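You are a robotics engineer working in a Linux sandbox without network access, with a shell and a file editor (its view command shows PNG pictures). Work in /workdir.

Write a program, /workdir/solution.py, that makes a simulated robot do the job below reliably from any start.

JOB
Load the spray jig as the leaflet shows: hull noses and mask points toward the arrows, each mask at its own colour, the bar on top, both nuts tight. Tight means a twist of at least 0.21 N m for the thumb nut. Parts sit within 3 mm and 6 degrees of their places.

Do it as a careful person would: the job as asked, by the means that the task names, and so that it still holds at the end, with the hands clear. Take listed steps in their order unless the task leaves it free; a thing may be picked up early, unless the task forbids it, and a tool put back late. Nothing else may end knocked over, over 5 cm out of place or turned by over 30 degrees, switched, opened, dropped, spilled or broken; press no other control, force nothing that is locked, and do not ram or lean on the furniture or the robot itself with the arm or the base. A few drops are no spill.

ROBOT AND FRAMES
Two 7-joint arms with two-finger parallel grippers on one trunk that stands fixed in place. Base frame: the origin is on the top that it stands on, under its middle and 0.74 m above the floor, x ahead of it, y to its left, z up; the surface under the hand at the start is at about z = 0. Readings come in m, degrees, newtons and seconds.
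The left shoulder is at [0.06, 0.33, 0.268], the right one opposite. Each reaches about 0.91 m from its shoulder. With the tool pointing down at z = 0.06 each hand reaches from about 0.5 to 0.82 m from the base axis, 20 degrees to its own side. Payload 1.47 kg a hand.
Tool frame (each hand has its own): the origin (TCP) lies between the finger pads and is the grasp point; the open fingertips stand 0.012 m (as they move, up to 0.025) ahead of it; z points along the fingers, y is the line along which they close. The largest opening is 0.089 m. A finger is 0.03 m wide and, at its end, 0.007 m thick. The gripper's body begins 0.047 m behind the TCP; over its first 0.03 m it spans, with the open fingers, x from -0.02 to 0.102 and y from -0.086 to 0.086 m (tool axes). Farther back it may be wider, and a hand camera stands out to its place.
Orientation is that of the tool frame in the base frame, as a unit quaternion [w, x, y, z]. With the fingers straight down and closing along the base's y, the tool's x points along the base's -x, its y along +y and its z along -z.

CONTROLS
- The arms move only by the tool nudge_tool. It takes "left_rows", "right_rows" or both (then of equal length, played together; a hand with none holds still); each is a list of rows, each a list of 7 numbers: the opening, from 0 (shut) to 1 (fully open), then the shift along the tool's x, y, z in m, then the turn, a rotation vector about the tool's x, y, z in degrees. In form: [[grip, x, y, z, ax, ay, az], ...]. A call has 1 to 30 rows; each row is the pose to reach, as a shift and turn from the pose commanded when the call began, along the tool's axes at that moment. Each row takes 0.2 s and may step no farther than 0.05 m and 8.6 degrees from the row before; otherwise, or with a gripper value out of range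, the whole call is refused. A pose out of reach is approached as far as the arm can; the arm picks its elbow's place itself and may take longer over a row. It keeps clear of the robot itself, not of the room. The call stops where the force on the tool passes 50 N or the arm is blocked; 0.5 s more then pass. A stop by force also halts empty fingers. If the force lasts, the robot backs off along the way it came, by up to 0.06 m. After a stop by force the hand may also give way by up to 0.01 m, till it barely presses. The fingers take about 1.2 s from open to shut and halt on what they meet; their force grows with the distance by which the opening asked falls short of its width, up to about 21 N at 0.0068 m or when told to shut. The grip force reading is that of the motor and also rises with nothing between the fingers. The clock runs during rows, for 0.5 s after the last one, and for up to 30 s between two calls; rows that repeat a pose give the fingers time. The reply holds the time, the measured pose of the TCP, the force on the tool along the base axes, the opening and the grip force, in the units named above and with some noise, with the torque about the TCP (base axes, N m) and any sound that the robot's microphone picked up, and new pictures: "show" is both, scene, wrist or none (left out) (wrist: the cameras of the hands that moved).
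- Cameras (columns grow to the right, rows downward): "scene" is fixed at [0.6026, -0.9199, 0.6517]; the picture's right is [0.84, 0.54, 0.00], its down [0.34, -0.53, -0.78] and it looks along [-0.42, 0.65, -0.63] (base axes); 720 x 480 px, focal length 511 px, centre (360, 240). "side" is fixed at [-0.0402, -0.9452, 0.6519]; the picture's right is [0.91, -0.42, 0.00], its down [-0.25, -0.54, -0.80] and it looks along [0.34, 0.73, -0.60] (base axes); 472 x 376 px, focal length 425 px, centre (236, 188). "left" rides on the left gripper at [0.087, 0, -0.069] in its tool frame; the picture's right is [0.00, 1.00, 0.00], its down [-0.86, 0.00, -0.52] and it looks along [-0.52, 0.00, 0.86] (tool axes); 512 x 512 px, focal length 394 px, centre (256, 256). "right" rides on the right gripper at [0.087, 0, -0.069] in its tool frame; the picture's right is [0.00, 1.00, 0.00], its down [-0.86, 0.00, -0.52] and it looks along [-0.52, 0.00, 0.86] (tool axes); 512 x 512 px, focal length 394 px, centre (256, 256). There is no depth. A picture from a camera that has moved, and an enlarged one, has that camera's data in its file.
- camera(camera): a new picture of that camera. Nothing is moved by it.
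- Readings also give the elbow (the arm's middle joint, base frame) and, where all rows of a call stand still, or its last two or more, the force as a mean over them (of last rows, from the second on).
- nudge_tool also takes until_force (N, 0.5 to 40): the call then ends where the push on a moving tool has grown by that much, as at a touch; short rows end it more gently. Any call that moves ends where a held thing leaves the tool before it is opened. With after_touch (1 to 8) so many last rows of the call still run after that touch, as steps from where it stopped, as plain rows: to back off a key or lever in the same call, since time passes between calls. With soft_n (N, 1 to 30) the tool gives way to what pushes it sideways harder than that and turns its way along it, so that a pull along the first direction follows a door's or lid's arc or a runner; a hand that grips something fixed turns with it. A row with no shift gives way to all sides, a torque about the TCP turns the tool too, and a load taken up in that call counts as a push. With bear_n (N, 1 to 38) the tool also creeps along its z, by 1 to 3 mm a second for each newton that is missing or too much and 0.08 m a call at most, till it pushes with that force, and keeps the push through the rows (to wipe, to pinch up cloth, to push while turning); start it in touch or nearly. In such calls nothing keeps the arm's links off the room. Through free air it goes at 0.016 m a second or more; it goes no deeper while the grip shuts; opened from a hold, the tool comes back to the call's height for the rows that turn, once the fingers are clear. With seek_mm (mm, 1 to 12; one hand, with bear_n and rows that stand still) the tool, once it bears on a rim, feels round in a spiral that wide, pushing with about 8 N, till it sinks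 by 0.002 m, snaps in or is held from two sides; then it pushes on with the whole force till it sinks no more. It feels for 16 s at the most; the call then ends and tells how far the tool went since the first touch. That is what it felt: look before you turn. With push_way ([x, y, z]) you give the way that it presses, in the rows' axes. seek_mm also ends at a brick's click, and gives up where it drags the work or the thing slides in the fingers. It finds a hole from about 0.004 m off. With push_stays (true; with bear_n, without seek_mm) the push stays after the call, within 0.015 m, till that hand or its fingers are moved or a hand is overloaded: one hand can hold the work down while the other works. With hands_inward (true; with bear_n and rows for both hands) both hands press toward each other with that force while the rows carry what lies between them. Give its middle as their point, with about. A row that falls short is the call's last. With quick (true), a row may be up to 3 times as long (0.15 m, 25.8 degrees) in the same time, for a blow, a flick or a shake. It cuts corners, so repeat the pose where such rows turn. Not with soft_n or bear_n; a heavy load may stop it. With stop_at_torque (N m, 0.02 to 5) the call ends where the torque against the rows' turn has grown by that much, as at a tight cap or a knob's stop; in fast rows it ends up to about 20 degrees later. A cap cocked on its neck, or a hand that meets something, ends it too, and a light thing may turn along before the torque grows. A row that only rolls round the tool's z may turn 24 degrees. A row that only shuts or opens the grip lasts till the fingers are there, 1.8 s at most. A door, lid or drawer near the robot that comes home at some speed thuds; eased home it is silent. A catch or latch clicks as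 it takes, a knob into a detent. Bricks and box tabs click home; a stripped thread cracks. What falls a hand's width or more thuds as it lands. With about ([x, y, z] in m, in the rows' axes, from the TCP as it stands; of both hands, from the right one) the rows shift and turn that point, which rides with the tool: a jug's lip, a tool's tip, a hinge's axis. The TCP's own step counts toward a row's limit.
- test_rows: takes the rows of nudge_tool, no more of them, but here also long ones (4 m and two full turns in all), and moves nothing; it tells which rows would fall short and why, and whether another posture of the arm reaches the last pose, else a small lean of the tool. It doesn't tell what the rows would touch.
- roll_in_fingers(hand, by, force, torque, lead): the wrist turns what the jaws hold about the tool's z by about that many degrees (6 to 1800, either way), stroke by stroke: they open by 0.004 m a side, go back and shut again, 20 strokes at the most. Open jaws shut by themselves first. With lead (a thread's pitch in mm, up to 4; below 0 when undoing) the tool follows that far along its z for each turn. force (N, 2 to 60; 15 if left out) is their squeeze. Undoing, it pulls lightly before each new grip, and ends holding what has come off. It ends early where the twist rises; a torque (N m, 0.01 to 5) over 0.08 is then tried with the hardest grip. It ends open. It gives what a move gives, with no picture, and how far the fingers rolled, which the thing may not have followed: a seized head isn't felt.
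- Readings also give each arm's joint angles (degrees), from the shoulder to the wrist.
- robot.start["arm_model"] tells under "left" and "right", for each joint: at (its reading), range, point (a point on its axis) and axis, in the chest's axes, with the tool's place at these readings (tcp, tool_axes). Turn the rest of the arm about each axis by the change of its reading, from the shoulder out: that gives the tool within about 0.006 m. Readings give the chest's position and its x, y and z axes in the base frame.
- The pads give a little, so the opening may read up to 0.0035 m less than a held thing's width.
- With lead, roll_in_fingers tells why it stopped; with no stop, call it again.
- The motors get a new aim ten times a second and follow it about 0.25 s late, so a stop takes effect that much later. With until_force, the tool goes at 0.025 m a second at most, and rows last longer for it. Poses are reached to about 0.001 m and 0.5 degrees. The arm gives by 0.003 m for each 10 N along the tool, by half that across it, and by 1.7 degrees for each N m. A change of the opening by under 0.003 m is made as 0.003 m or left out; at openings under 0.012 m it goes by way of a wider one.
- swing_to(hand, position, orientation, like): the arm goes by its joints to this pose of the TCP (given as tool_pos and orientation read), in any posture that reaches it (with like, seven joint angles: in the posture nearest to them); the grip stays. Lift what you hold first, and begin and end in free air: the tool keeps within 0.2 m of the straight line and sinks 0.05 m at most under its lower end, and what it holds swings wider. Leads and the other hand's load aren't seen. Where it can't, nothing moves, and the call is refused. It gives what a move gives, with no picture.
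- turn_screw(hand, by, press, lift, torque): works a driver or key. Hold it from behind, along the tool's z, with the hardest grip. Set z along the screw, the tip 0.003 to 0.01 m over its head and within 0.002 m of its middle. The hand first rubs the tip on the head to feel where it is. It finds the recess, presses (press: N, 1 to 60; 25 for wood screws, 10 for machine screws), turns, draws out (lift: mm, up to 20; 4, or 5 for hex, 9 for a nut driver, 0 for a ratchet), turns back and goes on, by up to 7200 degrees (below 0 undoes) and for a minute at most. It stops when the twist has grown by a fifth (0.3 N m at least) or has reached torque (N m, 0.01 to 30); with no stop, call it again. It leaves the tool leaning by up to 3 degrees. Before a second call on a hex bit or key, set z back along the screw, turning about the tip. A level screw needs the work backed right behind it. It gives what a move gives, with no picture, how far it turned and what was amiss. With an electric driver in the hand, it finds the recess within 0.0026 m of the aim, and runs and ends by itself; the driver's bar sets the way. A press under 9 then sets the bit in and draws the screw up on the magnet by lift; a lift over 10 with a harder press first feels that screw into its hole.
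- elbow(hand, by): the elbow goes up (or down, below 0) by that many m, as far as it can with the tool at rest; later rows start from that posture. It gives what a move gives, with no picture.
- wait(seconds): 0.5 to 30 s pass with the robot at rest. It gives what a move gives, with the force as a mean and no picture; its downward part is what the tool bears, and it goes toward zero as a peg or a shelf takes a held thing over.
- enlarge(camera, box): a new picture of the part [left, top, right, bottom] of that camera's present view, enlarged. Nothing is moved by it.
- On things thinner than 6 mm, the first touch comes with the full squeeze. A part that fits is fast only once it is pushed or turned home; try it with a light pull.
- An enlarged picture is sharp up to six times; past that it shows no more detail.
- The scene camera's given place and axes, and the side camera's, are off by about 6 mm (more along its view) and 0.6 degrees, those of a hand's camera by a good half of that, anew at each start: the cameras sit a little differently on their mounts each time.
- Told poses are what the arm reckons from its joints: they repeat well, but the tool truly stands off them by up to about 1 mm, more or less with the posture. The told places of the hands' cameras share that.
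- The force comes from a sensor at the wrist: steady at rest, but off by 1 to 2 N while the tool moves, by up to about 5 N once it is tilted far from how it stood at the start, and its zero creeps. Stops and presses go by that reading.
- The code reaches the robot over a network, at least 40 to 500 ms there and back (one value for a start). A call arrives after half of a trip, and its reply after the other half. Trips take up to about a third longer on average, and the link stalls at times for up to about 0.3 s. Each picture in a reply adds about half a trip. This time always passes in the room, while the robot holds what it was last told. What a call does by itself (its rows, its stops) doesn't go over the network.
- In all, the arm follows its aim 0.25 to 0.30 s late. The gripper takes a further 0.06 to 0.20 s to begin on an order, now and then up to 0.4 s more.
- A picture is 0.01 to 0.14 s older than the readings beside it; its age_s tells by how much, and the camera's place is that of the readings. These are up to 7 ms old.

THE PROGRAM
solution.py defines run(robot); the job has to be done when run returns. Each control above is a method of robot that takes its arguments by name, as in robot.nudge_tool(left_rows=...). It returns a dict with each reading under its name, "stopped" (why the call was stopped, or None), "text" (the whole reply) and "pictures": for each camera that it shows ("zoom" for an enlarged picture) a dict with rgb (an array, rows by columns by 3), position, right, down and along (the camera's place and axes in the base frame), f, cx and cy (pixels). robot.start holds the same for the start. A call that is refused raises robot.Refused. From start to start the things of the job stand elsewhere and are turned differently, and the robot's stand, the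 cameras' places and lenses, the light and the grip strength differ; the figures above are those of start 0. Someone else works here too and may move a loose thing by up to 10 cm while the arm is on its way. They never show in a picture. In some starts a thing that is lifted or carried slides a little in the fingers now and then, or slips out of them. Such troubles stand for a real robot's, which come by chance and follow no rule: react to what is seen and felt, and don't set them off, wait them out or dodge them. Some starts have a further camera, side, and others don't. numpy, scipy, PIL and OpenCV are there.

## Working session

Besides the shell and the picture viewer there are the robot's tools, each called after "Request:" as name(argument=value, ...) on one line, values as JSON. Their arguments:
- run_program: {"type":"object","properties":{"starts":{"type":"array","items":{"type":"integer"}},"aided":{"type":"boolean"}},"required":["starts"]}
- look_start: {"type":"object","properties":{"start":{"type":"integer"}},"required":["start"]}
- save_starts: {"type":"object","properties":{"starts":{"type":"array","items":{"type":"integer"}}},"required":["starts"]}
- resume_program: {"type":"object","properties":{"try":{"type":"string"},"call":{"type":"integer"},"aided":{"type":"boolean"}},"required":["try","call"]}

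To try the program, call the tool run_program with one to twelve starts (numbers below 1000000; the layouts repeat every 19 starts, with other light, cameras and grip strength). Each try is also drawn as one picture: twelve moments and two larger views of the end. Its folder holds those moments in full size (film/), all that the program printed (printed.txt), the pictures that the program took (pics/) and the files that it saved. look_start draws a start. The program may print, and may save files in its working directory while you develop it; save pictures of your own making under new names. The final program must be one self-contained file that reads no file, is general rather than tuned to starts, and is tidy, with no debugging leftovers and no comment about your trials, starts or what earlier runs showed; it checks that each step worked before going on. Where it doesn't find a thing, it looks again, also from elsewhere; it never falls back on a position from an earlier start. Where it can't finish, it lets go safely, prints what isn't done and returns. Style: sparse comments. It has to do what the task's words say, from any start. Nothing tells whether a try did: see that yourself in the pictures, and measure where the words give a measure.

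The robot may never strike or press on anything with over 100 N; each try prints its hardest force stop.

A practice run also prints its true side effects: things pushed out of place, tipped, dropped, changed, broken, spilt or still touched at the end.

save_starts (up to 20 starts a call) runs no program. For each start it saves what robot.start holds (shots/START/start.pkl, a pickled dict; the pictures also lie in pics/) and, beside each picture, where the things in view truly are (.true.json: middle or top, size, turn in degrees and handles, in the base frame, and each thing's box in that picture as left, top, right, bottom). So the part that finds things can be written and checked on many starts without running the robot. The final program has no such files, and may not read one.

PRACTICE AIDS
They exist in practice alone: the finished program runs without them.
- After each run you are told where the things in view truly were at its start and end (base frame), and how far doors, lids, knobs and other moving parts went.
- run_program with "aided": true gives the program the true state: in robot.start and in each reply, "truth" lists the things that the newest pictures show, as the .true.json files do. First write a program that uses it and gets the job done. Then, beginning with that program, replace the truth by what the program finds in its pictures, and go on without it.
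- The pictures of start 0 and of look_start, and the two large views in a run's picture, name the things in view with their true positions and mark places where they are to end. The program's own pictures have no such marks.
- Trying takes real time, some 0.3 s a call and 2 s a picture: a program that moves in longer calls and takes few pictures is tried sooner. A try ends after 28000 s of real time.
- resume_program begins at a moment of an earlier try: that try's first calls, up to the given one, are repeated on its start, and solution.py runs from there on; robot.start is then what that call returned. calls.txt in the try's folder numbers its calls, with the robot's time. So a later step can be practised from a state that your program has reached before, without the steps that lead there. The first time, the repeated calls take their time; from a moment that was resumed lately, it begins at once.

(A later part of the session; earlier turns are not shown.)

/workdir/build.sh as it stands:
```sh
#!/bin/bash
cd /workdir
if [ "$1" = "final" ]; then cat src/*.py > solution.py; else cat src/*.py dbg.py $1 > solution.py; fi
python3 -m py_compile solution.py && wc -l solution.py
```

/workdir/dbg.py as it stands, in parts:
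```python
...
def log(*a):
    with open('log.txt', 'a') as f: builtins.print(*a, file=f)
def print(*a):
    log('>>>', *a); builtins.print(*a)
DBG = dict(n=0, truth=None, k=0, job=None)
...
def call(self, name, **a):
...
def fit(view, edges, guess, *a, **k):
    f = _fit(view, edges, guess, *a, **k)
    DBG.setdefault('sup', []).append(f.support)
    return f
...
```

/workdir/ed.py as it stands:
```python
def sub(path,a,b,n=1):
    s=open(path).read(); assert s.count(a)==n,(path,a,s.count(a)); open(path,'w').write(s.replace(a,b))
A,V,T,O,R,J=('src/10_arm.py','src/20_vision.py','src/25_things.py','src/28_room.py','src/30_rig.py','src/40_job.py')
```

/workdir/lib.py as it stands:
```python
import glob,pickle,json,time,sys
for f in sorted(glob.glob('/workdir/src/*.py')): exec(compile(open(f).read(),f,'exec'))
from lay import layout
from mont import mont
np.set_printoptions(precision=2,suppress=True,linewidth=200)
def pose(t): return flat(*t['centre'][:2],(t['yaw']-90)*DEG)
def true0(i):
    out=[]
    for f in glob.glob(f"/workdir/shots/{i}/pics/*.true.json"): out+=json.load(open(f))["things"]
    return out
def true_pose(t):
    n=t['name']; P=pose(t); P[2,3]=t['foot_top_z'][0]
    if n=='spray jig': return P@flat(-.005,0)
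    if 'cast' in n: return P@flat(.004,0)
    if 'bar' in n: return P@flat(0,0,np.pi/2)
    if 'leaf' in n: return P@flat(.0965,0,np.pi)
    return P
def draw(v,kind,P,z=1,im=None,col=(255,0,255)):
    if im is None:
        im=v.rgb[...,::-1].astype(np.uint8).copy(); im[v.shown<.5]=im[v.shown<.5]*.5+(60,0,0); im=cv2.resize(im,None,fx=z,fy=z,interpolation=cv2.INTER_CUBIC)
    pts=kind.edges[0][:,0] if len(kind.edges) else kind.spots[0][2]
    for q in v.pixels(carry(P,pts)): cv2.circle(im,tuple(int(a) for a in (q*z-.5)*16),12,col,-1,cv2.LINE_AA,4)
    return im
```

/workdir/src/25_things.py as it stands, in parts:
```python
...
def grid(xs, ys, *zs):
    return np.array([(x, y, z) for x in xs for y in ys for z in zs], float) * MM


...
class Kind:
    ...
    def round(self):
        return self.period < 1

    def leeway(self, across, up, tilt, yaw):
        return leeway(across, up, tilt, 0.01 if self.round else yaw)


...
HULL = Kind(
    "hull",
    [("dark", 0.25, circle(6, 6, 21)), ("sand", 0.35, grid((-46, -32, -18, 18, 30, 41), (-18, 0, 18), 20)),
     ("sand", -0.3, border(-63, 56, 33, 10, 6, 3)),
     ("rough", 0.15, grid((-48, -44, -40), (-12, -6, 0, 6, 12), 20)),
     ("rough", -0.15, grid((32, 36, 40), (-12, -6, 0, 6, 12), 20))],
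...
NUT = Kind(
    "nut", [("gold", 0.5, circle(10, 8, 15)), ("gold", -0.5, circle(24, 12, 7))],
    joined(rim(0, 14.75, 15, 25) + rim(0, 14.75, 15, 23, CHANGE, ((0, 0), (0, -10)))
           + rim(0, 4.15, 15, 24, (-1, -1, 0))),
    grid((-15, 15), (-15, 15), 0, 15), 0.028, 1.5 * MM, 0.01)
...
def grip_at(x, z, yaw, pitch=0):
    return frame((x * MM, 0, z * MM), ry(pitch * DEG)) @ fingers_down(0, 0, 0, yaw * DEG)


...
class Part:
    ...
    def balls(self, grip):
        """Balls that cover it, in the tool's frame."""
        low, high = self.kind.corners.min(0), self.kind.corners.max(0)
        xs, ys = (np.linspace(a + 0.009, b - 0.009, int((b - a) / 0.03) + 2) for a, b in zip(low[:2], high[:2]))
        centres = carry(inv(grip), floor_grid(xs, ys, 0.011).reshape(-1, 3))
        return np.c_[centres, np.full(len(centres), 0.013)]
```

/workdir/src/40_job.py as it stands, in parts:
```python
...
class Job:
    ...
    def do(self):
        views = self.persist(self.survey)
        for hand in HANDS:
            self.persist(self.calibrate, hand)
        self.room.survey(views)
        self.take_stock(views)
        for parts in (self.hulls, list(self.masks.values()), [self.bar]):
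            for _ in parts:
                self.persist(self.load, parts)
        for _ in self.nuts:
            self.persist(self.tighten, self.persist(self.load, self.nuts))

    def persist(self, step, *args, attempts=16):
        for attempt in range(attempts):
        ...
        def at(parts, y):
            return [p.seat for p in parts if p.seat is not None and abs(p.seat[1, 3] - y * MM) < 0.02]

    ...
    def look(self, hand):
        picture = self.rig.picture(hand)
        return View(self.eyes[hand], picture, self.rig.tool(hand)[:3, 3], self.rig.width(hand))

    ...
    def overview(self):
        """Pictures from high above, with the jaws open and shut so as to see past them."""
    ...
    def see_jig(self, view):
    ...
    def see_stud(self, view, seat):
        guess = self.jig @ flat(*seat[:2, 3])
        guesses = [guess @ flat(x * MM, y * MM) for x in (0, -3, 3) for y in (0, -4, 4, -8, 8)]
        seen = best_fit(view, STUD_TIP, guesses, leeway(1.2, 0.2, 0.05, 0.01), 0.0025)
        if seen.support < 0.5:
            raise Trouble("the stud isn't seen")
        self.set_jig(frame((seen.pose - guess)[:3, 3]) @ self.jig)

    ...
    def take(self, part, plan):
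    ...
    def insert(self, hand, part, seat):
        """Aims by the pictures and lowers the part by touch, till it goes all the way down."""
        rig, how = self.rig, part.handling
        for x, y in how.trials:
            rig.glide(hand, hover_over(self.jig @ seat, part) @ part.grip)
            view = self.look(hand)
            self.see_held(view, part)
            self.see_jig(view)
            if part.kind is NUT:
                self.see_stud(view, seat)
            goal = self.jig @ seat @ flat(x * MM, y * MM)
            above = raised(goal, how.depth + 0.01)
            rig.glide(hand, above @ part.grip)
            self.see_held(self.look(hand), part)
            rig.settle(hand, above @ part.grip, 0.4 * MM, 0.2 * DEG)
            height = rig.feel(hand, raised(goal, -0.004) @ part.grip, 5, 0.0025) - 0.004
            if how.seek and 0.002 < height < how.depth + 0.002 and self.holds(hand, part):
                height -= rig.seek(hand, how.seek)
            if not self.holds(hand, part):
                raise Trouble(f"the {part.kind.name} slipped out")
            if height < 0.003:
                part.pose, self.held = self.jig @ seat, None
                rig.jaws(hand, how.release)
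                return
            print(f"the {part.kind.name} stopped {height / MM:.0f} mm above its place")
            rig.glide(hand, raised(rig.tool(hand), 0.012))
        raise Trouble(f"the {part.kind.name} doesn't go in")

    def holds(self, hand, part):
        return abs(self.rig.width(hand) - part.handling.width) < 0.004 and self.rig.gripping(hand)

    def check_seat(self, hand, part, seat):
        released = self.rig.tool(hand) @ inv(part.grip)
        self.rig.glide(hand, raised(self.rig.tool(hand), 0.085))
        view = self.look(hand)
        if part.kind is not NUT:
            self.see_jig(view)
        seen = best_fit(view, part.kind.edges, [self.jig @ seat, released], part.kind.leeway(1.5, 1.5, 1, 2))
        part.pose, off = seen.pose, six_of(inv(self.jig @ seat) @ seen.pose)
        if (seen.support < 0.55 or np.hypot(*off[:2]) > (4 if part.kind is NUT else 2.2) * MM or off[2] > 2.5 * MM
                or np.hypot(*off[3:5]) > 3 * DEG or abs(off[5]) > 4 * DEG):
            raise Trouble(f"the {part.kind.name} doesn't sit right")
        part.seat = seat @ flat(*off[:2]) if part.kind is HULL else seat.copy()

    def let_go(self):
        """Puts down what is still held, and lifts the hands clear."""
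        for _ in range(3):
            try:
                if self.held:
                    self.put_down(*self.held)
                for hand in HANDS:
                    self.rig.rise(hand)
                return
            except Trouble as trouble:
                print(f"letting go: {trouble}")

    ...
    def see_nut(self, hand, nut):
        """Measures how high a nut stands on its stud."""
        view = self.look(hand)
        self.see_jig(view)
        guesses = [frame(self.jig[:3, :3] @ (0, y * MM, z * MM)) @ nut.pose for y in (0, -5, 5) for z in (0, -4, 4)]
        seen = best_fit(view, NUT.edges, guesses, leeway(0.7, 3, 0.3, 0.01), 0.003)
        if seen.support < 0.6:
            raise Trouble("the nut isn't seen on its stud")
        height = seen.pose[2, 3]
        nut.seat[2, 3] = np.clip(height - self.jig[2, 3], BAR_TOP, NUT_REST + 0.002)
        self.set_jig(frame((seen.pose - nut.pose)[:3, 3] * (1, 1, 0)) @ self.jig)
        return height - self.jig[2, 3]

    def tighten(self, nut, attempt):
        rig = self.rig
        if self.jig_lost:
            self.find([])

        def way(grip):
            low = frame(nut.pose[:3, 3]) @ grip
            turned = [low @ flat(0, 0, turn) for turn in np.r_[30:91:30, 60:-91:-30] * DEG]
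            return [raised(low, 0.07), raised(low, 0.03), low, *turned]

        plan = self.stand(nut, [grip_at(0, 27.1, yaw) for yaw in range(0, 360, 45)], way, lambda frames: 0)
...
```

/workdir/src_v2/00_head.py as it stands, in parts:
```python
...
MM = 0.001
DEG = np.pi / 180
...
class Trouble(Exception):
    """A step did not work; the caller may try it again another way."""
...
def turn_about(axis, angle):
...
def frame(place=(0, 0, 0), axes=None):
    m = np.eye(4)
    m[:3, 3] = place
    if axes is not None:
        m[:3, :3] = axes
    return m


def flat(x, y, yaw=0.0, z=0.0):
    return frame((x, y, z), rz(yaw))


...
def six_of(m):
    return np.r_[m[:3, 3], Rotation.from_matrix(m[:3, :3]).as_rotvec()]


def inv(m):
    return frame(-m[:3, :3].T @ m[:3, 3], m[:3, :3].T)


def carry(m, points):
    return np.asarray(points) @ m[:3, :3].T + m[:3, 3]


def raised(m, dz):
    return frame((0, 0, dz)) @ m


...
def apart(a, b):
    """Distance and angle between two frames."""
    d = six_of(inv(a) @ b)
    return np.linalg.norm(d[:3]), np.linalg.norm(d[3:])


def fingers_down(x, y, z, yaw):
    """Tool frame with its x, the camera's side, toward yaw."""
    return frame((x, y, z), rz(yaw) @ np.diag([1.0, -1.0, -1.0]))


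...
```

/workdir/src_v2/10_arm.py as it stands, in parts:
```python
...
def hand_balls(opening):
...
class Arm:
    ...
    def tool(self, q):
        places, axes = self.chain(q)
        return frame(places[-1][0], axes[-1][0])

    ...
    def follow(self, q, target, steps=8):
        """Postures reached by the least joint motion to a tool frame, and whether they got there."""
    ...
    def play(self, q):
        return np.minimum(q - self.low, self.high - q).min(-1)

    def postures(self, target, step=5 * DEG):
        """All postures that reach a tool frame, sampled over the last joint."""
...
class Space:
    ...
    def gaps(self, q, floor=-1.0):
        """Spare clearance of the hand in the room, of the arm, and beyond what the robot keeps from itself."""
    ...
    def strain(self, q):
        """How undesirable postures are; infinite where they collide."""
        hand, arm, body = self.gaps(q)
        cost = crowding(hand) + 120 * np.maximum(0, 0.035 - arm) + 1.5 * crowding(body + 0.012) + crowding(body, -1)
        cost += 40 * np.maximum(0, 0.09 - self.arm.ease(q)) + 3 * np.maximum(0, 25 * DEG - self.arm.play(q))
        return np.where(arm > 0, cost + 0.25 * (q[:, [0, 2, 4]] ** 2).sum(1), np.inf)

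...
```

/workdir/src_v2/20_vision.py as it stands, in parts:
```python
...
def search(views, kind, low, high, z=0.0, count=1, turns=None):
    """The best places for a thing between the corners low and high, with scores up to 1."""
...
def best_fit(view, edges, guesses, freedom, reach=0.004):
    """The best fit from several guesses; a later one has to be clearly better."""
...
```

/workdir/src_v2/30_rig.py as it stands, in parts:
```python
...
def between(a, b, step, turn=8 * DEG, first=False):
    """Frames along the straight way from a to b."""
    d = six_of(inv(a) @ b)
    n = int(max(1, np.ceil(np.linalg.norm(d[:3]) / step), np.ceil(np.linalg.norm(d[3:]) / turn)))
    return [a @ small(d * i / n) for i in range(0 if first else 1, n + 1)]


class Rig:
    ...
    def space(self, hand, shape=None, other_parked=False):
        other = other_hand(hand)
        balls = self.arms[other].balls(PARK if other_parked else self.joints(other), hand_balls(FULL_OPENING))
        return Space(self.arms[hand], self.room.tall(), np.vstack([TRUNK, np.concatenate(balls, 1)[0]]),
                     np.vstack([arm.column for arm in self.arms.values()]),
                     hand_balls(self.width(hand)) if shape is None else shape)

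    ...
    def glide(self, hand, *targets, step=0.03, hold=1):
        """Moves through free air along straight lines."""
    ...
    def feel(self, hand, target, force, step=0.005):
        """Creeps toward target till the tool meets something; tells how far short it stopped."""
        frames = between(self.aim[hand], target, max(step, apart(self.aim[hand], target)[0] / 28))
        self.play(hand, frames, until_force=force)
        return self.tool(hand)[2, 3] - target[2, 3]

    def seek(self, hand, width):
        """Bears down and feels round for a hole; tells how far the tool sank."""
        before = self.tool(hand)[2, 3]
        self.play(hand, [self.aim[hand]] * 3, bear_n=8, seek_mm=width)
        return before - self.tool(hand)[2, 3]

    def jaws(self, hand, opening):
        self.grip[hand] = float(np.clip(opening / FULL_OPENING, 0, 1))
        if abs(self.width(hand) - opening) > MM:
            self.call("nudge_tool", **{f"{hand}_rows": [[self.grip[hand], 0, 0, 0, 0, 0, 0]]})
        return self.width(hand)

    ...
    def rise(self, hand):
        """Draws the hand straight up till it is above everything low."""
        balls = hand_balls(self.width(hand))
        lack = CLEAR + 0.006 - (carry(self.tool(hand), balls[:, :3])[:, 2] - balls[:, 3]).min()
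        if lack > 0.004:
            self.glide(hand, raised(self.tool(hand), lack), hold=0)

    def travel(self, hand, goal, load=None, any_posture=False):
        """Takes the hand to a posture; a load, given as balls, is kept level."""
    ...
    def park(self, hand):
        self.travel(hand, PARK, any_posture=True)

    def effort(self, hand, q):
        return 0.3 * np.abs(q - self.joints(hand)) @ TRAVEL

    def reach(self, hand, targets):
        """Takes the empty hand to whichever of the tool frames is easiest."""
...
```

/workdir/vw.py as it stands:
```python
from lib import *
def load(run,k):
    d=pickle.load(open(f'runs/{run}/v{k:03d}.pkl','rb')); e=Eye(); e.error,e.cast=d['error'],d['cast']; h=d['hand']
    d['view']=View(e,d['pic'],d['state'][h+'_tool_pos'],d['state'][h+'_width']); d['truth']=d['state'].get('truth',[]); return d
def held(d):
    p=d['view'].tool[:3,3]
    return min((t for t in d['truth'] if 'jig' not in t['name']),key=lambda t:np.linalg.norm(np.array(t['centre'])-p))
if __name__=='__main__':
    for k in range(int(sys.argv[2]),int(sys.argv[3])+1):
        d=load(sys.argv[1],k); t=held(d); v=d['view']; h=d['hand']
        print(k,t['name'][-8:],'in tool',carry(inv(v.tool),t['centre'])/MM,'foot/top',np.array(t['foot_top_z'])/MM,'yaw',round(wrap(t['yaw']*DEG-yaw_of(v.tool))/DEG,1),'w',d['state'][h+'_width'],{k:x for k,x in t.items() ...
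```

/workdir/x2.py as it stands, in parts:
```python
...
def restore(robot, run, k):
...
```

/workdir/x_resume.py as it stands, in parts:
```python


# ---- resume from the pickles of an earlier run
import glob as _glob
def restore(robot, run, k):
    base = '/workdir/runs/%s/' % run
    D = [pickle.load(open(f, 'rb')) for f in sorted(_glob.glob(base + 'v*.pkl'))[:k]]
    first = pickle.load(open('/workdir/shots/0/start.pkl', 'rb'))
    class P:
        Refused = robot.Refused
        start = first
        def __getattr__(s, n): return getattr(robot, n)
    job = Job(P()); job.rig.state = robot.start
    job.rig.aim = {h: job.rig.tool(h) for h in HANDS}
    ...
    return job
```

```bash
cd /workdir && export OMP_NUM_THREADS=1 OPENBLAS_NUM_THREADS=1 && cat > t45.py <<'E'
from vw import *
ims=[]
for r,k in (('042_start99',31),('042_start99',32),('042_start99',48),('042_start105',63),('042_start105',64),('042_start105',74)):
    d=load(r,k); v=d['view']
    print(k,[(t['name'][-8:],t['centre'],t['yaw'],t['foot_top_z']) for t in d['truth'] if np.linalg.norm(np.array(t['centre'][:2])-v.tool[:2,3])<.16])
    ims.append(v.rgb[...,::-1].astype(np.uint8))
cv2.imwrite('v/a.png',np.vstack([np.hstack(ims[:3]),np.hstack(ims[3:])]))
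E
python3 t45.py; grep -n "" runs/042_start105/log.txt | sed -n '172,215p' | cut -c1-180; grep -h -B3 -A1 "seek ->" runs/0{24,28,40,42}_*/log.txt | grep -v see_held | cut -c1-150 | grep -v "^--" | grep -v "touch$" | head -90
```

```text
31 [(' casting', [0.311, 0.426, 0.025], 161.0, [0.0, 0.05]), (' casting', [0.306, 0.516, 0.011], -101.0, [0.0, 0.022])]
32 [(' casting', [0.311, 0.426, 0.025], 161.0, [0.0, 0.05]), (' casting', [0.306, 0.516, 0.011], -101.0, [0.0, 0.022])]
48 [(' casting', [0.311, 0.427, 0.025], 161.0, [0.0, 0.05]), (' casting', [0.306, 0.516, 0.011], -101.0, [0.0, 0.022])]
63 [('pray jig', [0.312, 0.03, 0.041], -90.0, [0.0, 0.083]), (' casting', [0.321, 0.121, 0.025], -90.0, [0.014, 0.036]), ('ray mask', [0.317, 0.121, 0.042], -90.0, [0.028, 0.057]), (' casting', [0.32, 0.03, 0.025], -90.0, [0.014, 0.036]), ('ray mask', [0.317, 0.03, 0.042], -90.0, [0.028, 0.057]), ('lamp bar', [0.318, 0.031, 0.063], -90.0, [0.057, 0.069]), ('humb nut', [0.316, 0.179, 0.102], 54.0, [0.094, 0.109])]
64 [('pray jig', [0.31, 0.029, 0.041], -89.0, [0.0, 0.083]), (' casting', [0.318, 0.119, 0.025], -89.0, [0.014, 0.036]), ('ray mask', [0.314, 0.12, 0.042], -89.0, [0.028, 0.057]), (' casting', [0.318, 0.029, 0.025], -89.0, [0.014, 0.036]), ('ray mask', [0.315, 0.029, 0.042], -89.0, [0.028, 0.057]), ('lamp bar', [0.315, 0.03, 0.063], -89.0, [0.057, 0.069]), ('humb nut', [0.313, 0.177, 0.084], 48.0, [0.076, 0.091])]
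74 [('pray jig', [0.31, 0.037, 0.041], -89.0, [0.0, 0.083]), (' casting', [0.318, 0.037, 0.025], -89.0, [0.014, 0.036]), ('ray mask', [0.314, 0.037, 0.042], -89.0, [0.028, 0.057]), (' casting', [0.321, -0.053, 0.025], -89.0, [0.014, 0.036]), ('ray mask', [0.316, -0.053, 0.042], -89.0, [0.028, 0.057]), ('lamp bar', [0.315, 0.038, 0.063], -89.0, [0.057, 0.069]), ('humb nut', [0.317, -0.117, 0.126], 105.0, [0.119, 0.134])]
172:   #306 t=489 nudge_tool: stopped in row 7 (right hand): touch
173:   #306 feel -> 8.8 mm (0.0s)
174:   #307 t=496 nudge_tool: the right tool went since the first touch: [-0.0003, -0.0004, -0.0003] | stopped in row 3 (right hand): it sank and bears again, or is held from two s
175:   #307 seek -> 5.3 mm (0.0s)
176:      v076 check_seat nut 0.94/1 moved [-0.2  0.2 -0.3] [-0.2  0.1  0. ] err [ 0.4  0.6 -0.5] [ -0.2   0.1 -14.9]
177:#310 t=500 tighten nut {'attempt': 0}
178:      v077 see_jig jig 0.73/1 moved [ 0.2 -0.1  0.2] [0.  0.  0.1] err [ 0.7 -0.5 -0.1] [0.  0.  0.2]
179:      v077 see_nut nut 0.99/2 moved [-0.1 -0.4  0.2] [ 0.2 -0.1  0.1] err [ 0.2  0.3 -0.4] [  0.    0.  -14.8]
180:   #315 feel -> 0.0 mm (0.0s)
181:   #317 t=543 roll_in_fingers: fingers rolled: 540.0 | strokes: 4
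182:   #317 roll -> left [ -0. -25.   0.  75.   0. 100.  -0.] right [ -9. -20.  51. 153.  23.  42. 158.] (0.0s)
183:   #321 t=583 roll_in_fingers: fingers rolled: 540.0 | strokes: 4
184:   #321 roll -> left [ -0. -25.   0.  75.   0. 100.  -0.] right [ -7. -18.  49. 153.  21.  41. 160.] (0.0s)
185:   #329 t=627 roll_in_fingers: fingers rolled: 540.0 | strokes: 4
186:   #329 roll -> left [ -0. -25.   0.  75.   0. 100.  -0.] right [ -8. -18.  50. 153.  21.  41. 160.] (0.0s)
187:   #337 t=671 roll_in_fingers: fingers rolled: 540.0 | strokes: 4
188:   #337 roll -> left [ -0. -25.   0.  75.   0. 100.  -0.] right [ -8. -18.  50. 153.  21.  40. 160.] (0.0s)
189:   #344 t=695 roll_in_fingers: fingers rolled: 10.0 | strokes: 2 | stopped: the twist at the wrist rose to the torque asked for
190:   #344 roll -> left [ -0. -25.   0.  75.   0. 100.  -0.] right [ 16. -13.  25. 154.   9.  38.  11.] (0.0s)
191:   #351 t=711 roll_in_fingers: fingers rolled: 120.0 | strokes: 2
192:   #351 roll -> left [ -0. -25.   0.  75.   0. 100.  -0.] right [  6. -14.  36. 154.  14.  38. 106.] (0.0s)
193:      v078 see_jig jig 0.79/1 moved [-0.1 -1.  -0.4] [ 0.   0.  -0.1] err [ 1.  -1.2 -0.5] [0.  0.  0.2]
194:      v078 see_nut nut 0.99/2 moved [ 0.   0.7 -7.6] [ 0.   0.  -0.1] err [ 0.1  1.  -1. ] [ 0.   0.  -0.8]
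195:#353 t=714 load  {'attempt': 0}
196:#353 t=714 plan nut 
197:#353 t=714 relay nut 
198:#353 t=714 plan nut 
199:#353 t=714 drag nut 
200:>>> load: there is no room for a hand at the nut
201:#353 t=714 load  {'attempt': 1}
202:#353 t=714 plan nut 
203:#353 t=714 relay nut 
204:#353 t=714 plan nut 
205:#353 t=714 drag nut 
206:>>> load: there is no room for a hand at the nut
207:#353 t=714 load  {'attempt': 2}
208:#353 t=714 plan nut 
209:#353 t=714 relay nut 
210:#353 t=714 plan nut 
211:#353 t=714 drag nut 
212:>>> load: there is no room for a hand at the nut
213:#353 t=714 load  {'attempt': 3}
214:#353 t=714 plan nut 
215:#353 t=714 relay nut 
   #408 feel -> 9.9 mm (0.0s)
   #409 t=796 nudge_tool: the left tool went since the first touch: [-0.0006, 0.0011, -0.0054] | stopped in row 3 (left hand): it sank and bears again
   #409 seek -> 5.4 mm (0.0s)
      v088 see_jig jig 0.91/1 moved [-0.3 -0.1 -0.1] [ 0.   0.  -0.2] err [-1.2  0.6 -0.5] [ 0.   0.  -0.2]
   #335 feel -> 9.3 mm (0.0s)
   #336 t=770 nudge_tool: the right tool went since the first touch: [-0.0004, -0.0007, -0.0064] | stopped in row 3 (right hand): it sank and bears ag
   #336 seek -> 6.7 mm (0.0s)
      v072 see_jig jig 1.00/1 moved [-0.2 -0.  -0.1] [ 0.   0.  -0.1] err [ 0.8 -0.9 -0.9] [0. 0. 0.]
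   #341 feel -> 8.3 mm (0.0s)
   #342 t=504 nudge_tool: the left tool went since the first touch: [-0.0001, 0.0, -0.0002] | stopped in row 3 (left hand): it sank and bears again, o
   #342 seek -> 4.9 mm (0.0s)
      v077 see_jig jig 0.96/1 moved [ 0.5 -0.  -0.1] [0.  0.  0.1] err [ 0.1 -0.8 -0.3] [0.  0.  0.3]
   #326 feel -> 9.1 mm (0.0s)
   #327 t=683 nudge_tool: the right tool went since the first touch: [-0.0013, -0.0018, -0.0011] | stopped in row 3 (right hand): it sank and bears ag
   #327 seek -> 5.9 mm (0.0s)
      v070 see_jig jig 0.96/1 moved [ 0.5 -0.  -0.1] [0.  0.  0.2] err [ 1.  -2.2 -0.7] [0.  0.  0.2]
   #342 feel -> 8.0 mm (0.0s)
   #343 t=785 nudge_tool: the right tool went since the first touch: [-0.0001, -0.0003, -0.0006] | stopped in row 3 (right hand): it sank and bears ag
   #343 seek -> 5.4 mm (0.0s)
      v076 see_jig jig 0.82/2 moved [-2.2  0.4  0. ] [0.  0.  0.6] err [-1.   0.   0.2] [0.  0.  0.1]
   #293 feel -> 9.1 mm (0.0s)
   #294 t=483 nudge_tool: the left tool went since the first touch: [-0.0019, 0.0005, -0.0057] | stopped in row 3 (left hand): it sank and bears again
   #294 seek -> 5.5 mm (0.0s)
      v073 see_jig jig 0.96/1 moved [-0.1  0.  -0.1] [0. 0. 0.] err [-1.5 -0.1  0.1] [0.  0.  0.3]
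   #436 feel -> 8.9 mm (0.0s)
   #437 t=828 nudge_tool: the left tool went since the first touch: [-0.0007, 0.0003, -0.0052] | stopped in row 3 (left hand): it sank and bears again
   #437 seek -> 5.4 mm (0.0s)
      v107 see_jig jig 0.83/1 moved [ 1.5 -0.   0. ] [0.  0.  0.1] err [1.1 0.6 0.1] [0. 0. 0.]
   #540 feel -> 8.2 mm (0.0s)
   #541 t=1076 nudge_tool: the right tool went since the first touch: [-0.0001, -0.0002, -0.0005] | stopped in row 3 (right hand): it sank and bears a
   #541 seek -> 4.9 mm (0.0s)
      v115 see_jig jig 1.00/1 moved [ 0.4  0.  -0.1] [ 0.   0.  -0.1] err [ 0.1 -0.6 -0.2] [ 0.   0.  -0.4]
   #320 feel -> 11.0 mm (0.0s)
   #321 t=532 nudge_tool: the left tool went since the first touch: [0.0034, 0.002, -0.0077] | stopped in row 3 (left hand): it sank and bears again, 
   #321 seek -> 7.8 mm (0.0s)
      v075 see_jig jig 0.86/6 moved [-2.8 -2.  -0. ] [ 0.   0.  -0.1] err [-0.3 -1.1  0.1] [ 0.   0.  -0.1]
   #267 feel -> 8.6 mm (0.0s)
   #268 t=476 nudge_tool: the right tool went since the first touch: [-0.001, 0.0, -0.0053] | stopped in row 3 (right hand): it sank and bears again, 
   #268 seek -> 5.3 mm (0.0s)
      v062 see_jig jig 1.00/1 moved [-0.6  0.  -0.2] [ 0.   0.  -0.3] err [-0.6  0.3 -0. ] [ 0.   0.  -0.1]
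   #351 feel -> 8.8 mm (0.0s)
   #352 t=636 nudge_tool: the right tool went since the first touch: [-0.0033, -0.0012, -0.0013]
   #352 seek -> 6.5 mm (0.0s)
      v086 see_jig jig 1.00/1 moved [ 0.7  0.  -0.1] [ 0.   0.  -0.4] err [-0.6 -2.2  0.1] [0.  0.  0.6]
   #341 feel -> 8.6 mm (0.0s)
   #342 t=754 nudge_tool: the right tool went since the first touch: [-0.0022, -0.0003, -0.002] | stopped in row 3 (right hand): it sank and bears aga
   #342 seek -> 7.4 mm (0.0s)
      v073 see_jig jig 0.73/1 moved [-0.3  0.5 -0.1] [ 0.   0.  -0.1] err [ 1.7 -0.1  0.1] [0.  0.  1.3]
   #366 feel -> 10.5 mm (0.0s)
   #367 t=808 nudge_tool: the right tool went since the first touch: [0.0032, 0.0003, -0.0005]
   #367 seek -> 0.5 mm (0.0s)
>>> the nut stopped 6 mm above its place
   #378 feel -> 10.1 mm (0.0s)
   #379 t=840 nudge_tool: the right tool went since the first touch: [-0.0026, -0.001, -0.0005]
   #379 seek -> 0.0 mm (0.0s)
>>> the nut stopped 6 mm above its place
   #390 feel -> 10.1 mm (0.0s)
   #391 t=866 nudge_tool: the right tool went since the first touch: [0.005, 0.0018, -0.0062] | stopped in row 3 (right hand): it sank and bears again
   #391 seek -> 6.3 mm (0.0s)
      v083 see_jig jig 0.74/1 moved [ 1.3 -0.  -0.1] [ 0.   0.  -0.3] err [-1.9 -7.6  0. ] [0.  0.  0.4]
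   #343 feel -> 10.0 mm (0.0s)
   #344 t=742 nudge_tool: the left tool went since the first touch: [-0.0002, 0.0001, -0.0003] | stopped in row 3 (left hand): it sank and bears again
   #344 seek -> 5.7 mm (0.0s)
      v070 see_jig jig 1.00/1 moved [-0.5 -0.  -0.1] [0. 0. 0.] err [-0.4 -0.3 -0.6] [ 0.   0.  -0.1]
   #418 feel -> 8.9 mm (0.0s)
   #419 t=803 nudge_tool: the right tool went since the first touch: [-0.0055, -0.0011, -0.0017] | stopped in row 3 (right hand): it sank and bears ag
   #419 seek -> 6.5 mm (0.0s)
      v086 see_jig jig 0.97/1 moved [ 2.2 -0.2 -0. ] [ 0.   0.  -0.9] err [-0.8 -1.3 -0.8] [0.  0.  0.2]
   #245 feel -> 27.7 mm (0.0s)
   #246 t=467 nudge_tool: the right tool went since the first touch: [-0.0008, -0.0002, -0.0038]
   #246 seek -> 29.0 mm (0.0s)
      v059 see_jig jig 0.88/1 moved [ 0.5 -0.1  0.3] [ 0.   0.  -0.1] err [0.1 0.2 0.5] [ 0.   0.  -0.1]
   #275 feel -> 8.5 mm (0.0s)
   #276 t=518 nudge_tool: the right tool went since the first touch: [-0.0018, -0.0006, -0.0057] | stopped in row 3 (right hand): it sank and bears ag
   #276 seek -> 5.7 mm (0.0s)
      v065 check_seat nut 0.99/1 moved [-0.9 -0.6 -0.2] [ 0.1 -0.1  0. ] err [0.1 0.3 0.2] [  0.1   0.1 110.8]
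   #345 feel -> 8.6 mm (0.0s)
   #346 t=812 nudge_tool: the left tool went since the first touch: [0.0004, 0.0002, -0.0014] | stopped in row 3 (left hand): it sank and bears again,
   #346 seek -> 6.3 mm (0.0s)
      v073 check_seat nut 0.99/1 moved [-0.6  0.  -0.2] [ 0.  -0.2  0. ] err [-0.4 -0.2 -0.5] [  -0.2   -0.1 -120. ]
   #333 feel -> 8.2 mm (0.0s)
   #334 t=728 nudge_tool: the left tool went since the first touch: [-0.0007, 0.0009, -0.0014] | stopped in row 3 (left hand): it sank and bears again
   #334 seek -> 6.9 mm (0.0s)
      v072 check_seat nut 0.96/1 moved [-1.   0.6 -0.4] [-0.2 -0.   0. ] err [-0.2 -0.3 -0.1] [  0.   -0.3 162.9]
   #347 feel -> 8.2 mm (0.0s)
   #348 t=707 nudge_tool: the left tool went since the first touch: [-0.0002, 0.0003, -0.0003] | stopped in row 3 (left hand): it sank and bears again
   #348 seek -> 5.2 mm (0.0s)
      v072 check_seat nut 0.96/1 moved [-0.3  0.6 -0.2] [-0.3 -0.2  0. ] err [-0.2 -0.6  0.2] [-0.1 -0.3 77.2]
   #260 feel -> 8.4 mm (0.0s)
   #261 t=420 nudge_tool: the right tool went since the first touch: [-0.0042, -0.0011, -0.0017]
```

View /workdir/v/a.png

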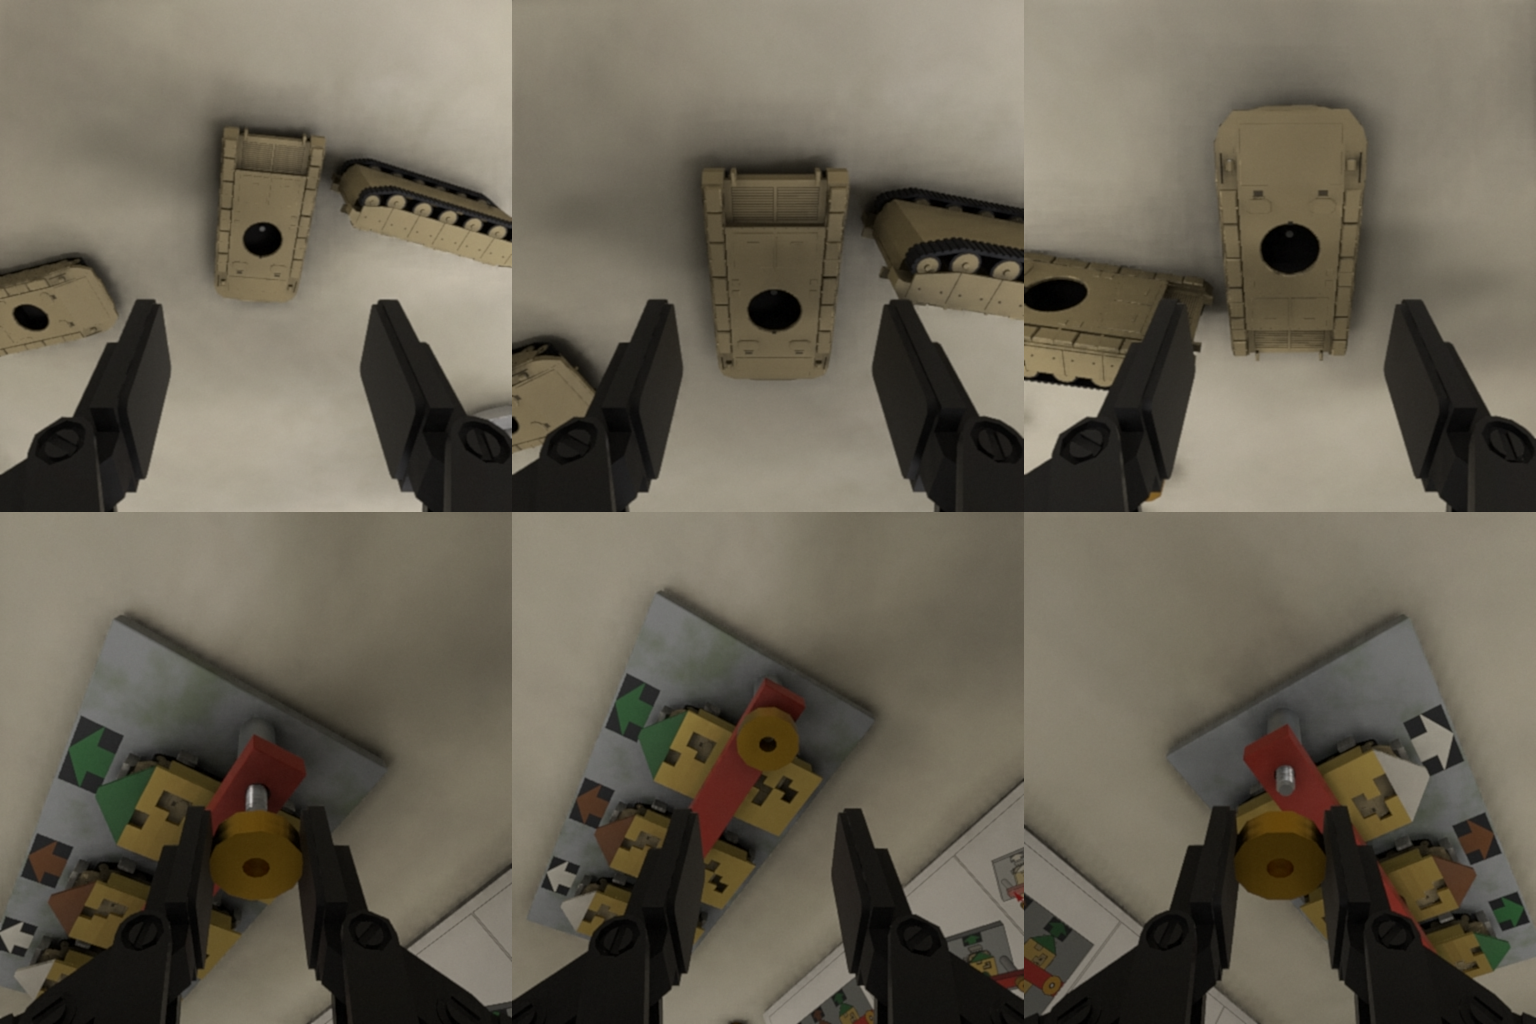

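```bash
cd /workdir && cat > t46.py <<'E'
import glob,re,collections,numpy as np
D=collections.defaultdict(list); S=[]
for f in sorted(sum((glob.glob(f'runs/{a}_*/log.txt') for a in ('022','024','028','040','042')),[])):
    g=None; what=None
    for l in open(f):
        m=re.search(r'plan -> \w+ [\d.]+ grip \[(.*?)\] yaw (-?\d+)',l)
        if m: g=tuple(map(float,m[1].split()))+(abs(int(m[2])),)
        m=re.search(r't=\d+ take (.*?) $',l)
        if m: what=m[1].split()[-1]; first=True
        m=re.search(r'see_held (.*?) \d\.\d\d/\d+ moved \[(.*?)\] \[(.*?)\]',l)
        if m and first and what in('hull','mask'):
            first=False; D[what,g[0] if what=='hull' else 0,g[3]].append(float(m[3].split()[1]))
        if 'left the tool' in l and not l.startswith('>>>'): S.append((f.split('/')[1],what,g,l.split(': ',1)[1][:32], l.split()[2]))
for k,v in sorted(D.items()): print(k,len(v),np.percentile(v,(0,10,50,90,100)).round(1))
for s in S: print(s)
print(collections.Counter(s[1] for s in S))
E
python3 t46.py; python3 - <<'E'
import json,glob
for f in glob.glob('/workdir/shots/0/pics/*scene.true.json'):
    for t in json.load(open(f))['things'][:8]: print({k:v for k,v in t.items() if k!='box'})
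E
```

```text
('hull', -30.0, 0) 3 [-0.5 -0.3  0.5  1.5  1.8]
('hull', -30.0, 180) 4 [-0.7 -0.7 -0.6 -0.6 -0.6]
('hull', -14.0, 0) 46 [-3.5 -2.2  0.   2.4  3.2]
('hull', -14.0, 180) 84 [-2.4 -0.7 -0.3  0.5 18.9]
('hull', 0.0, 0) 4 [-0.5 -0.4  0.1  1.6  2.1]
('hull', 0.0, 180) 2 [-0.3 -0.3 -0.2 -0.1 -0.1]
('hull', 14.0, 0) 3 [0.1 0.1 0.3 1.7 2.1]
('hull', 14.0, 180) 3 [-0.4 -0.4 -0.3 -0.1 -0.1]
('mask', 0, 0) 26 [-3.1 -0.2  0.   0.2  0.4]
('mask', 0, 45) 9 [-0.1 -0.1  0.1  0.3  0.5]
('mask', 0, 90) 76 [-0.7 -0.1  0.1  0.2  0.4]
('mask', 0, 135) 10 [-0.8 -0.6 -0.4 -0.2 -0.1]
('mask', 0, 180) 22 [-0.8 -0.6 -0.2  0.   0.9]
('022_start59', 'mask', (0.0, 0.0, 39.3, 90), 'heard: thud | stopped (right han', 'swing_to:')
('024_start57', 'hull', (-14.0, 0.0, 31.8, 0), 'stopped in row 6 (right hand): t', 'nudge_tool:')
('024_start57', 'mask', (0.0, 0.0, 39.3, 45), 'stopped in row 5 (right hand): t', 'nudge_tool:')
('024_start57', 'mask', (0.0, 0.0, 39.3, 135), 'stopped in row 5 (right hand): t', 'nudge_tool:')
('024_start60', 'hull', (-14.0, 0.0, 34.8, 180), 'stopped in row 2 (left hand): th', 'nudge_tool:')
('024_start60', 'hull', (-14.0, 0.0, 31.8, 0), 'stopped in row 4 (right hand): t', 'nudge_tool:')
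('024_start74', 'hull', (-30.0, 0.0, 33.5, 180), 'stopped in row 5 (left hand): th', 'nudge_tool:')
('024_start74', 'hull', (-14.0, 0.0, 31.8, 0), 'stopped in row 1 (left hand): th', 'nudge_tool:')
('024_start74', 'hull', (-30.0, 0.0, 33.5, 0), 'stopped in row 5 (left hand): th', 'nudge_tool:')
('024_start74', 'mask', (0.0, 0.0, 39.3, 90), 'stopped in row 6 (left hand): th', 'nudge_tool:')
('024_start74', 'mask', (0.0, 0.0, 39.3, 0), 'stopped in row 6 (left hand): th', 'nudge_tool:')
('024_start74', 'nut', (0.0, 0.0, 27.1, 120), 'stopped in row 5 (left hand): th', 'nudge_tool:')
('028_start78', 'mask', (0.0, 0.0, 39.3, 90), 'heard: thud | stopped (left hand', 'swing_to:')
('028_start83', 'hull', (-14.0, 0.0, 31.8, 0), 'stopped in row 1 (left hand): th', 'nudge_tool:')
('028_start83', 'mask', (0.0, 0.0, 39.3, 135), 'stopped in row 5 (left hand): th', 'nudge_tool:')
('028_start83', 'nut', (0.0, 0.0, 27.1, 60), 'stopped in row 6 (left hand): th', 'nudge_tool:')
('028_start85', 'nut', (0.0, 0.0, 27.1, 60), 'stopped in row 5 (left hand): th', 'nudge_tool:')
('028_start85', 'nut', (0.0, 0.0, 35.7, 0), 'stopped in row 6 (right hand): t', 'nudge_tool:')
('040_start77', 'hull', (-14.0, 0.0, 31.8, 0), 'stopped in row 5 (left hand): th', 'nudge_tool:')
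('040_start77', 'bar', (0.0, 0.0, 26.5, 0), 'heard: thud | stopped in row 6 (', 'nudge_tool:')
('040_start80', 'hull', (-14.0, 0.0, 31.8, 0), 'stopped in row 5 (left hand): th', 'nudge_tool:')
('040_start80', 'mask', (0.0, 0.0, 39.3, 90), 'stopped in row 6 (left hand): th', 'nudge_tool:')
('040_start80', 'mask', (0.0, 0.0, 39.3, 90), 'heard: thud | stopped in row 6 (', 'nudge_tool:')
('040_start80', 'mask', (0.0, 0.0, 39.3, 0), 'heard: thud | stopped in row 6 (', 'nudge_tool:')
('040_start88', 'hull', (-14.0, 0.0, 31.8, 180), 'stopped in row 4 (left hand): th', 'nudge_tool:')
('040_start88', 'mask', (0.0, 0.0, 39.3, 90), 'stopped in row 6 (left hand): th', 'nudge_tool:')
('042_start105', 'nut', (0.0, 0.0, 27.1, 60), 'stopped in row 6 (right hand): t', 'nudge_tool:')
('042_start107', 'hull', (-14.0, 0.0, 31.8, 180), 'heard: thud | stopped in row 6 (', 'nudge_tool:')
('042_start107', 'nut', (0.0, 0.0, 27.1, 60), 'stopped in row 6 (left hand): th', 'nudge_tool:')
('042_start97', 'bar', (0.0, 0.0, 26.5, 180), 'stopped in row 4 (right hand): t', 'nudge_tool:')
('042_start98', 'mask', (0.0, 0.0, 39.3, 90), 'stopped in row 6 (left hand): th', 'nudge_tool:')
('042_start98', 'nut', (0.0, 0.0, 27.1, 0), 'heard: thud | stopped (right han', 'swing_to:')
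('042_start99', 'hull', (-14.0, 0.0, 31.8, 180), 'stopped in row 6 (left hand): th', 'nudge_tool:')
Counter({'mask': 12, 'hull': 12, 'nut': 7, 'bar': 2})
{'name': 'spray jig', 'centre': [0.312, -0.12, 0.041], 'size': [0.33, 0.158, 0.083], 'yaw': -90.0, 'tilt': 0, 'foot_top_z': [0.0, 0.083]}
{'name': 'plain sand casting', 'centre': [0.11, 0.092, 0.011], 'size': [0.05, 0.104, 0.022], 'yaw': 95.0, 'tilt': 0, 'foot_top_z': [0.0, 0.022]}
{'name': 'green spray mask', 'centre': [0.187, -0.541, 0.015], 'size': [0.057, 0.116, 0.029], 'yaw': -60.0, 'tilt': 0, 'foot_top_z': [0.0, 0.029]}
{'name': 'plain sand casting', 'centre': [0.364, 0.204, 0.011], 'size': [0.05, 0.104, 0.022], 'yaw': -166.0, 'tilt': 0, 'foot_top_z': [0.0, 0.022]}
{'name': 'brown spray mask', 'centre': [0.252, -0.363, 0.015], 'size': [0.057, 0.116, 0.029], 'yaw': -63.0, 'tilt': 0, 'foot_top_z': [0.0, 0.029]}
{'name': 'plain sand casting', 'centre': [0.17, 0.232, 0.011], 'size': [0.05, 0.104, 0.022], 'yaw': -178.0, 'tilt': 0, 'foot_top_z': [0.0, 0.022]}
{'name': 'white spray mask', 'centre': [0.409, -0.533, 0.015], 'size': [0.057, 0.116, 0.029], 'yaw': 1.0, 'tilt': 0, 'foot_top_z': [0.0, 0.029]}
{'name': 'clamp bar', 'centre': [0.448, -0.053, 0.006], 'size': [0.33, 0.024, 0.012], 'yaw': -83.0, 'tilt': 0, 'foot_top_z': [0.0, 0.012]}
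```

```bash
cd /workdir && export OMP_NUM_THREADS=1 OPENBLAS_NUM_THREADS=1 && python3 - <<'E'
from ed import *
sub(J,'''        for _ in self.nuts:
            self.persist(self.tighten, self.persist(self.load, self.nuts))

    def persist(self, step, *args, attempts=16):''','''        for _ in self.nuts:
            self.persist(self.fasten)

    def persist(self, step, *args, attempts=20):''')
sub(J,'''            if how.seek and 0.002 < height < how.depth + 0.002 and self.holds(hand, part):
                height -= rig.seek(hand, how.seek)
            if not self.holds(hand, part):
                raise Trouble(f"the {part.kind.name} slipped out")
            if height < 0.003:
''','''            if how.seek and 0.002 < height < how.depth + 0.002 and self.holds(hand, part):
                height = rig.feel(hand, raised(goal, -0.005) @ part.grip, 9, 0.0015) - 0.005
                if height > 0.002 and self.holds(hand, part):
                    height -= rig.seek(hand, how.seek)
            if height < 0.003 or not self.holds(hand, part):
''')
s=open(J).read()
a=s.index("    def check_seat"); b=s.index("    def let_go")
s=s[:a]+'''    def check_seat(self, hand, part, seat):
        if part.kind is NUT:
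            # A nut catches in the thread at once; it is checked when it is tightened.
            part.seat = seat.copy()
            return
        self.rig.glide(hand, raised(self.rig.tool(hand), 0.085))
        view = self.look(hand)
        self.see_jig(view)
        seen = fit(view, part.kind.edges, self.jig @ seat, part.kind.leeway(1.5, 1.5, 1, 2))
        part.pose, off = seen.pose, six_of(inv(self.jig @ seat) @ seen.pose)
        if (seen.support < 0.55 or np.hypot(*off[:2]) > 2.2 * MM or off[2] > 2.5 * MM
                or np.hypot(*off[3:5]) > 3 * DEG or abs(off[5]) > 4 * DEG):
            raise Trouble(f"the {part.kind.name} doesn't sit right")
        part.seat = seat @ flat(*off[:2]) if part.kind is HULL else seat.copy()

'''+s[b:]
open(J,'w').write(s)
sub(J,'''        guesses = [frame(self.jig[:3, :3] @ (0, y * MM, z * MM)) @ nut.pose for y in (0, -5, 5) for z in (0, -4, 4)]
        seen = best_fit(view, NUT.edges, guesses, leeway(0.7, 3, 0.3, 0.01), 0.003)
        if seen.support < 0.6:
            raise Trouble("the nut isn't seen on its stud")
''','''        guesses = [frame(self.jig[:3, :3] @ nudge) @ nut.pose for nudge in grid((0, -4, 4), (0, -5, 5), 0, -4, 4)]
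        seen = best_fit(view, NUT.edges, guesses, leeway(0.7, 3, 0.3, 0.01), 0.003)
        if seen.support < 0.6:
            self.see_stud(view, nut.seat)
            nut.pose = nut.seat = None
            raise Trouble("the nut isn't on its stud")
''')
sub(J,'''    def tighten(self, nut, attempt):
        rig = self.rig
''','''    def fasten(self, attempt):
        """Puts one more nut on its stud, unless one is waiting there, and tightens it."""
        waiting = [nut for nut in self.nuts if nut.seat is not None and nut not in self.tight]
        self.tighten(waiting[0] if waiting else self.load(self.nuts, attempt))

    def tighten(self, nut):
        rig = self.rig
''')
E
cat > x1.py <<'E'
def tr(job, key):
    return [t for t in DBG['truth'] if key in t['name']]
def looks(job, hand, at, tag):
    for yaw, z in ((0, .14), (90, .14), (200, .11)):
        try: job.rig.reach(hand, [fingers_down(at[0], at[1], z, (yaw + d) * DEG) for d in (0, 20, -20, 40, -40)])
        except Trouble as t: log(t); continue
        job.look(hand); log(tag, DBG['k'], [(t['name'][-6:], t['centre'], t['yaw'], t['tilt'], t['foot_top_z']) for t in DBG['truth'] if np.hypot(t['centre'][0] - at[0], t['centre'][1] - at[1]) < .06])
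def lay(job, part, where, turn, drop):
    """experiment: pick up, turn the hand, release over the table"""
    rig = job.rig
    plan = job.plan(part, [part.pose]); job.take(part, plan); hand = plan.hand
    targets = [flat(*where, yaw * DEG, drop) @ frame(axes=turn_about(0, s * turn * DEG)) @ flat(0, 0, r) @ part.grip for yaw in range(0, 360, 30) for s in (-1, 1) for r in (0,)]
    sp = rig.space(hand); best = (np.inf,)
    for t in targets:
        q = rig.arms[hand].postures(raised(t, .2))
        if len(q):
            c = sp.strain(q) + rig.effort(hand, q)
            q2, ok = rig.arms[hand].follow(q, t)
            low = np.array([np.min([(b[i, :, 2] - b[i, :, 3]).min() for b in rig.arms[hand].balls(q2, hand_balls(.03))]) for i in range(len(q))])
            c = np.where(ok & (low > .012) & (sp.gaps(q2)[0] > .01) & (sp.gaps(q2)[2] > .01), c, np.inf)
            if c.min() < best[0]: best = (c.min(), q[c.argmin()], t)
    rig.travel(hand, best[1]); rig.glide(hand, best[2]); rig.jaws(hand, .07); job.held = None
    rig.call('wait', seconds=1.5)
    rig.glide(hand, rig.tool(hand) @ frame((0, 0, -.05)), raised(rig.tool(hand) @ frame((0, 0, -.05)), .2))
    rig.park(hand); rig.jaws(hand, .062); looks(job, hand, where, part.kind.name)
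def run(robot):
    job = restore(robot, '042_start99', 31); rig = job.rig
    rig.park('right'); rig.jaws('left', .062)
    P = flat(.311, .426, 71 * DEG)
    looks(job, 'left', P[:2, 3], 'side')
    rig.jaws('left', 0)
    g = [P @ flat(0, -.031, 0, .04) @ grip_at(0, 25, y) for y in (0, 180)]
    rig.reach('left', [raised(x, .08) for x in g]); a = min(g, key=lambda x: apart(x, rig.tool('left'))[1])
    rig.glide('left', a); log(rig.play('left', between(a, frame(P[:3, 1] * .05) @ a, .004), until_force=12)); rig.rise('left')
    rig.jaws('left', .062); looks(job, 'left', carry(P, (0, .036, 0)), 'back')
    lay(job, job.masks['white'], (.42, -.2), 115, .09)
    job.overview()
E
cat x_resume.py x1.py > x2.py; ./build.sh x2.py
```

```text
1916 solution.py
```

Request:
resume_program(try="042_start99", call=61, aided=true)

```text
start 99: the program crashed; ended at 217 s after 36 calls; force stops 0; side effects: jig mask white is still touched; picture: runs/043_start99/film.png
truly, at the start (base frame, m): spray jig middle [0.312, 0.18, 0.041], turned -90.0 degrees; plain sand casting middle [0.302, 0.429, 0.011], turned -79.0 degrees; green spray mask middle [0.175, -0.251, 0.015], turned 41.0 degrees; plain sand casting middle [0.306, 0.515, 0.011], turned -103.0 degrees; brown spray mask middle [0.192, -0.056, 0.015], turned -82.0 degrees; plain sand casting middle [0.261, 0.667, 0.011], turned 10.0 degrees; white spray mask middle [0.331, -0.154, 0.015], turned 92.0 degrees; clamp bar middle [0.44, 0.129, 0.006], turned -92.0 degrees; thumb nut middle [0.447, 0.397, 0.008], turned -105.0 degrees; thumb nut middle [0.29, -0.051, 0.008], turned -164.0 degrees; spray jig leaflet middle [0.594, 0.166, 0.133], turned -88.0 degrees; green paint jar middle [0.656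, -0.14, 0.036], turned -102.0 degrees; brown paint jar middle [0.668, -0.215, 0.036], turned -88.0 degrees; white paint jar middle [0.656, -0.29, 0.036], turned -74.0 degrees
truly, at the end (base frame, m): spray jig middle [0.312, 0.18, 0.041], turned -90.0 degrees; plain sand casting middle [0.272, 0.441, 0.011], turned 156.0 degrees; green spray mask middle [0.175, -0.251, 0.015], turned 41.0 degrees; plain sand casting middle [0.306, 0.517, 0.011], turned -102.0 degrees; brown spray mask middle [0.192, -0.056, 0.015], turned -82.0 degrees; plain sand casting middle [0.261, 0.667, 0.011], turned 10.0 degrees; white spray mask middle [0.331, -0.155, 0.119], turned 92.0 degrees; clamp bar middle [0.44, 0.129, 0.006], turned -92.0 degrees; thumb nut middle [0.447, 0.397, 0.008], turned -105.0 degrees; thumb nut middle [0.29, -0.051, 0.008], turned -164.0 degrees; green paint jar middle [0.656, -0.14, 0.036], turned -102.0 degrees; brown paint jar middle [0.668, -0.215, 0.036], turned -88.0 degrees; white paint jar middle [0.656, -0.29, 0.036], turned -74.0 degrees; spray jig leaflet middle [0.594, 0.166, 0.133], turned -88.0 degrees; model engine middle [0.151, -0.51, 0.013], turned -82.0 degrees
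Traceback (most recent call last):
  File "solution.py", line 1915, in run
    lay(job, job.masks['white'], (.42, -.2), 115, .09)
    ~~~^^^^^^^^^^^^^^^^^^^^^^^^^^^^^^^^^^^^^^^^^^^^^^^
  File "solution.py", line 1901, in lay
    rig.travel(hand, best[1]); rig.glide(hand, best[2]); rig.jaws(hand, .07); job.held = None
                     ~~~~^^^
IndexError: tuple index out of range
```

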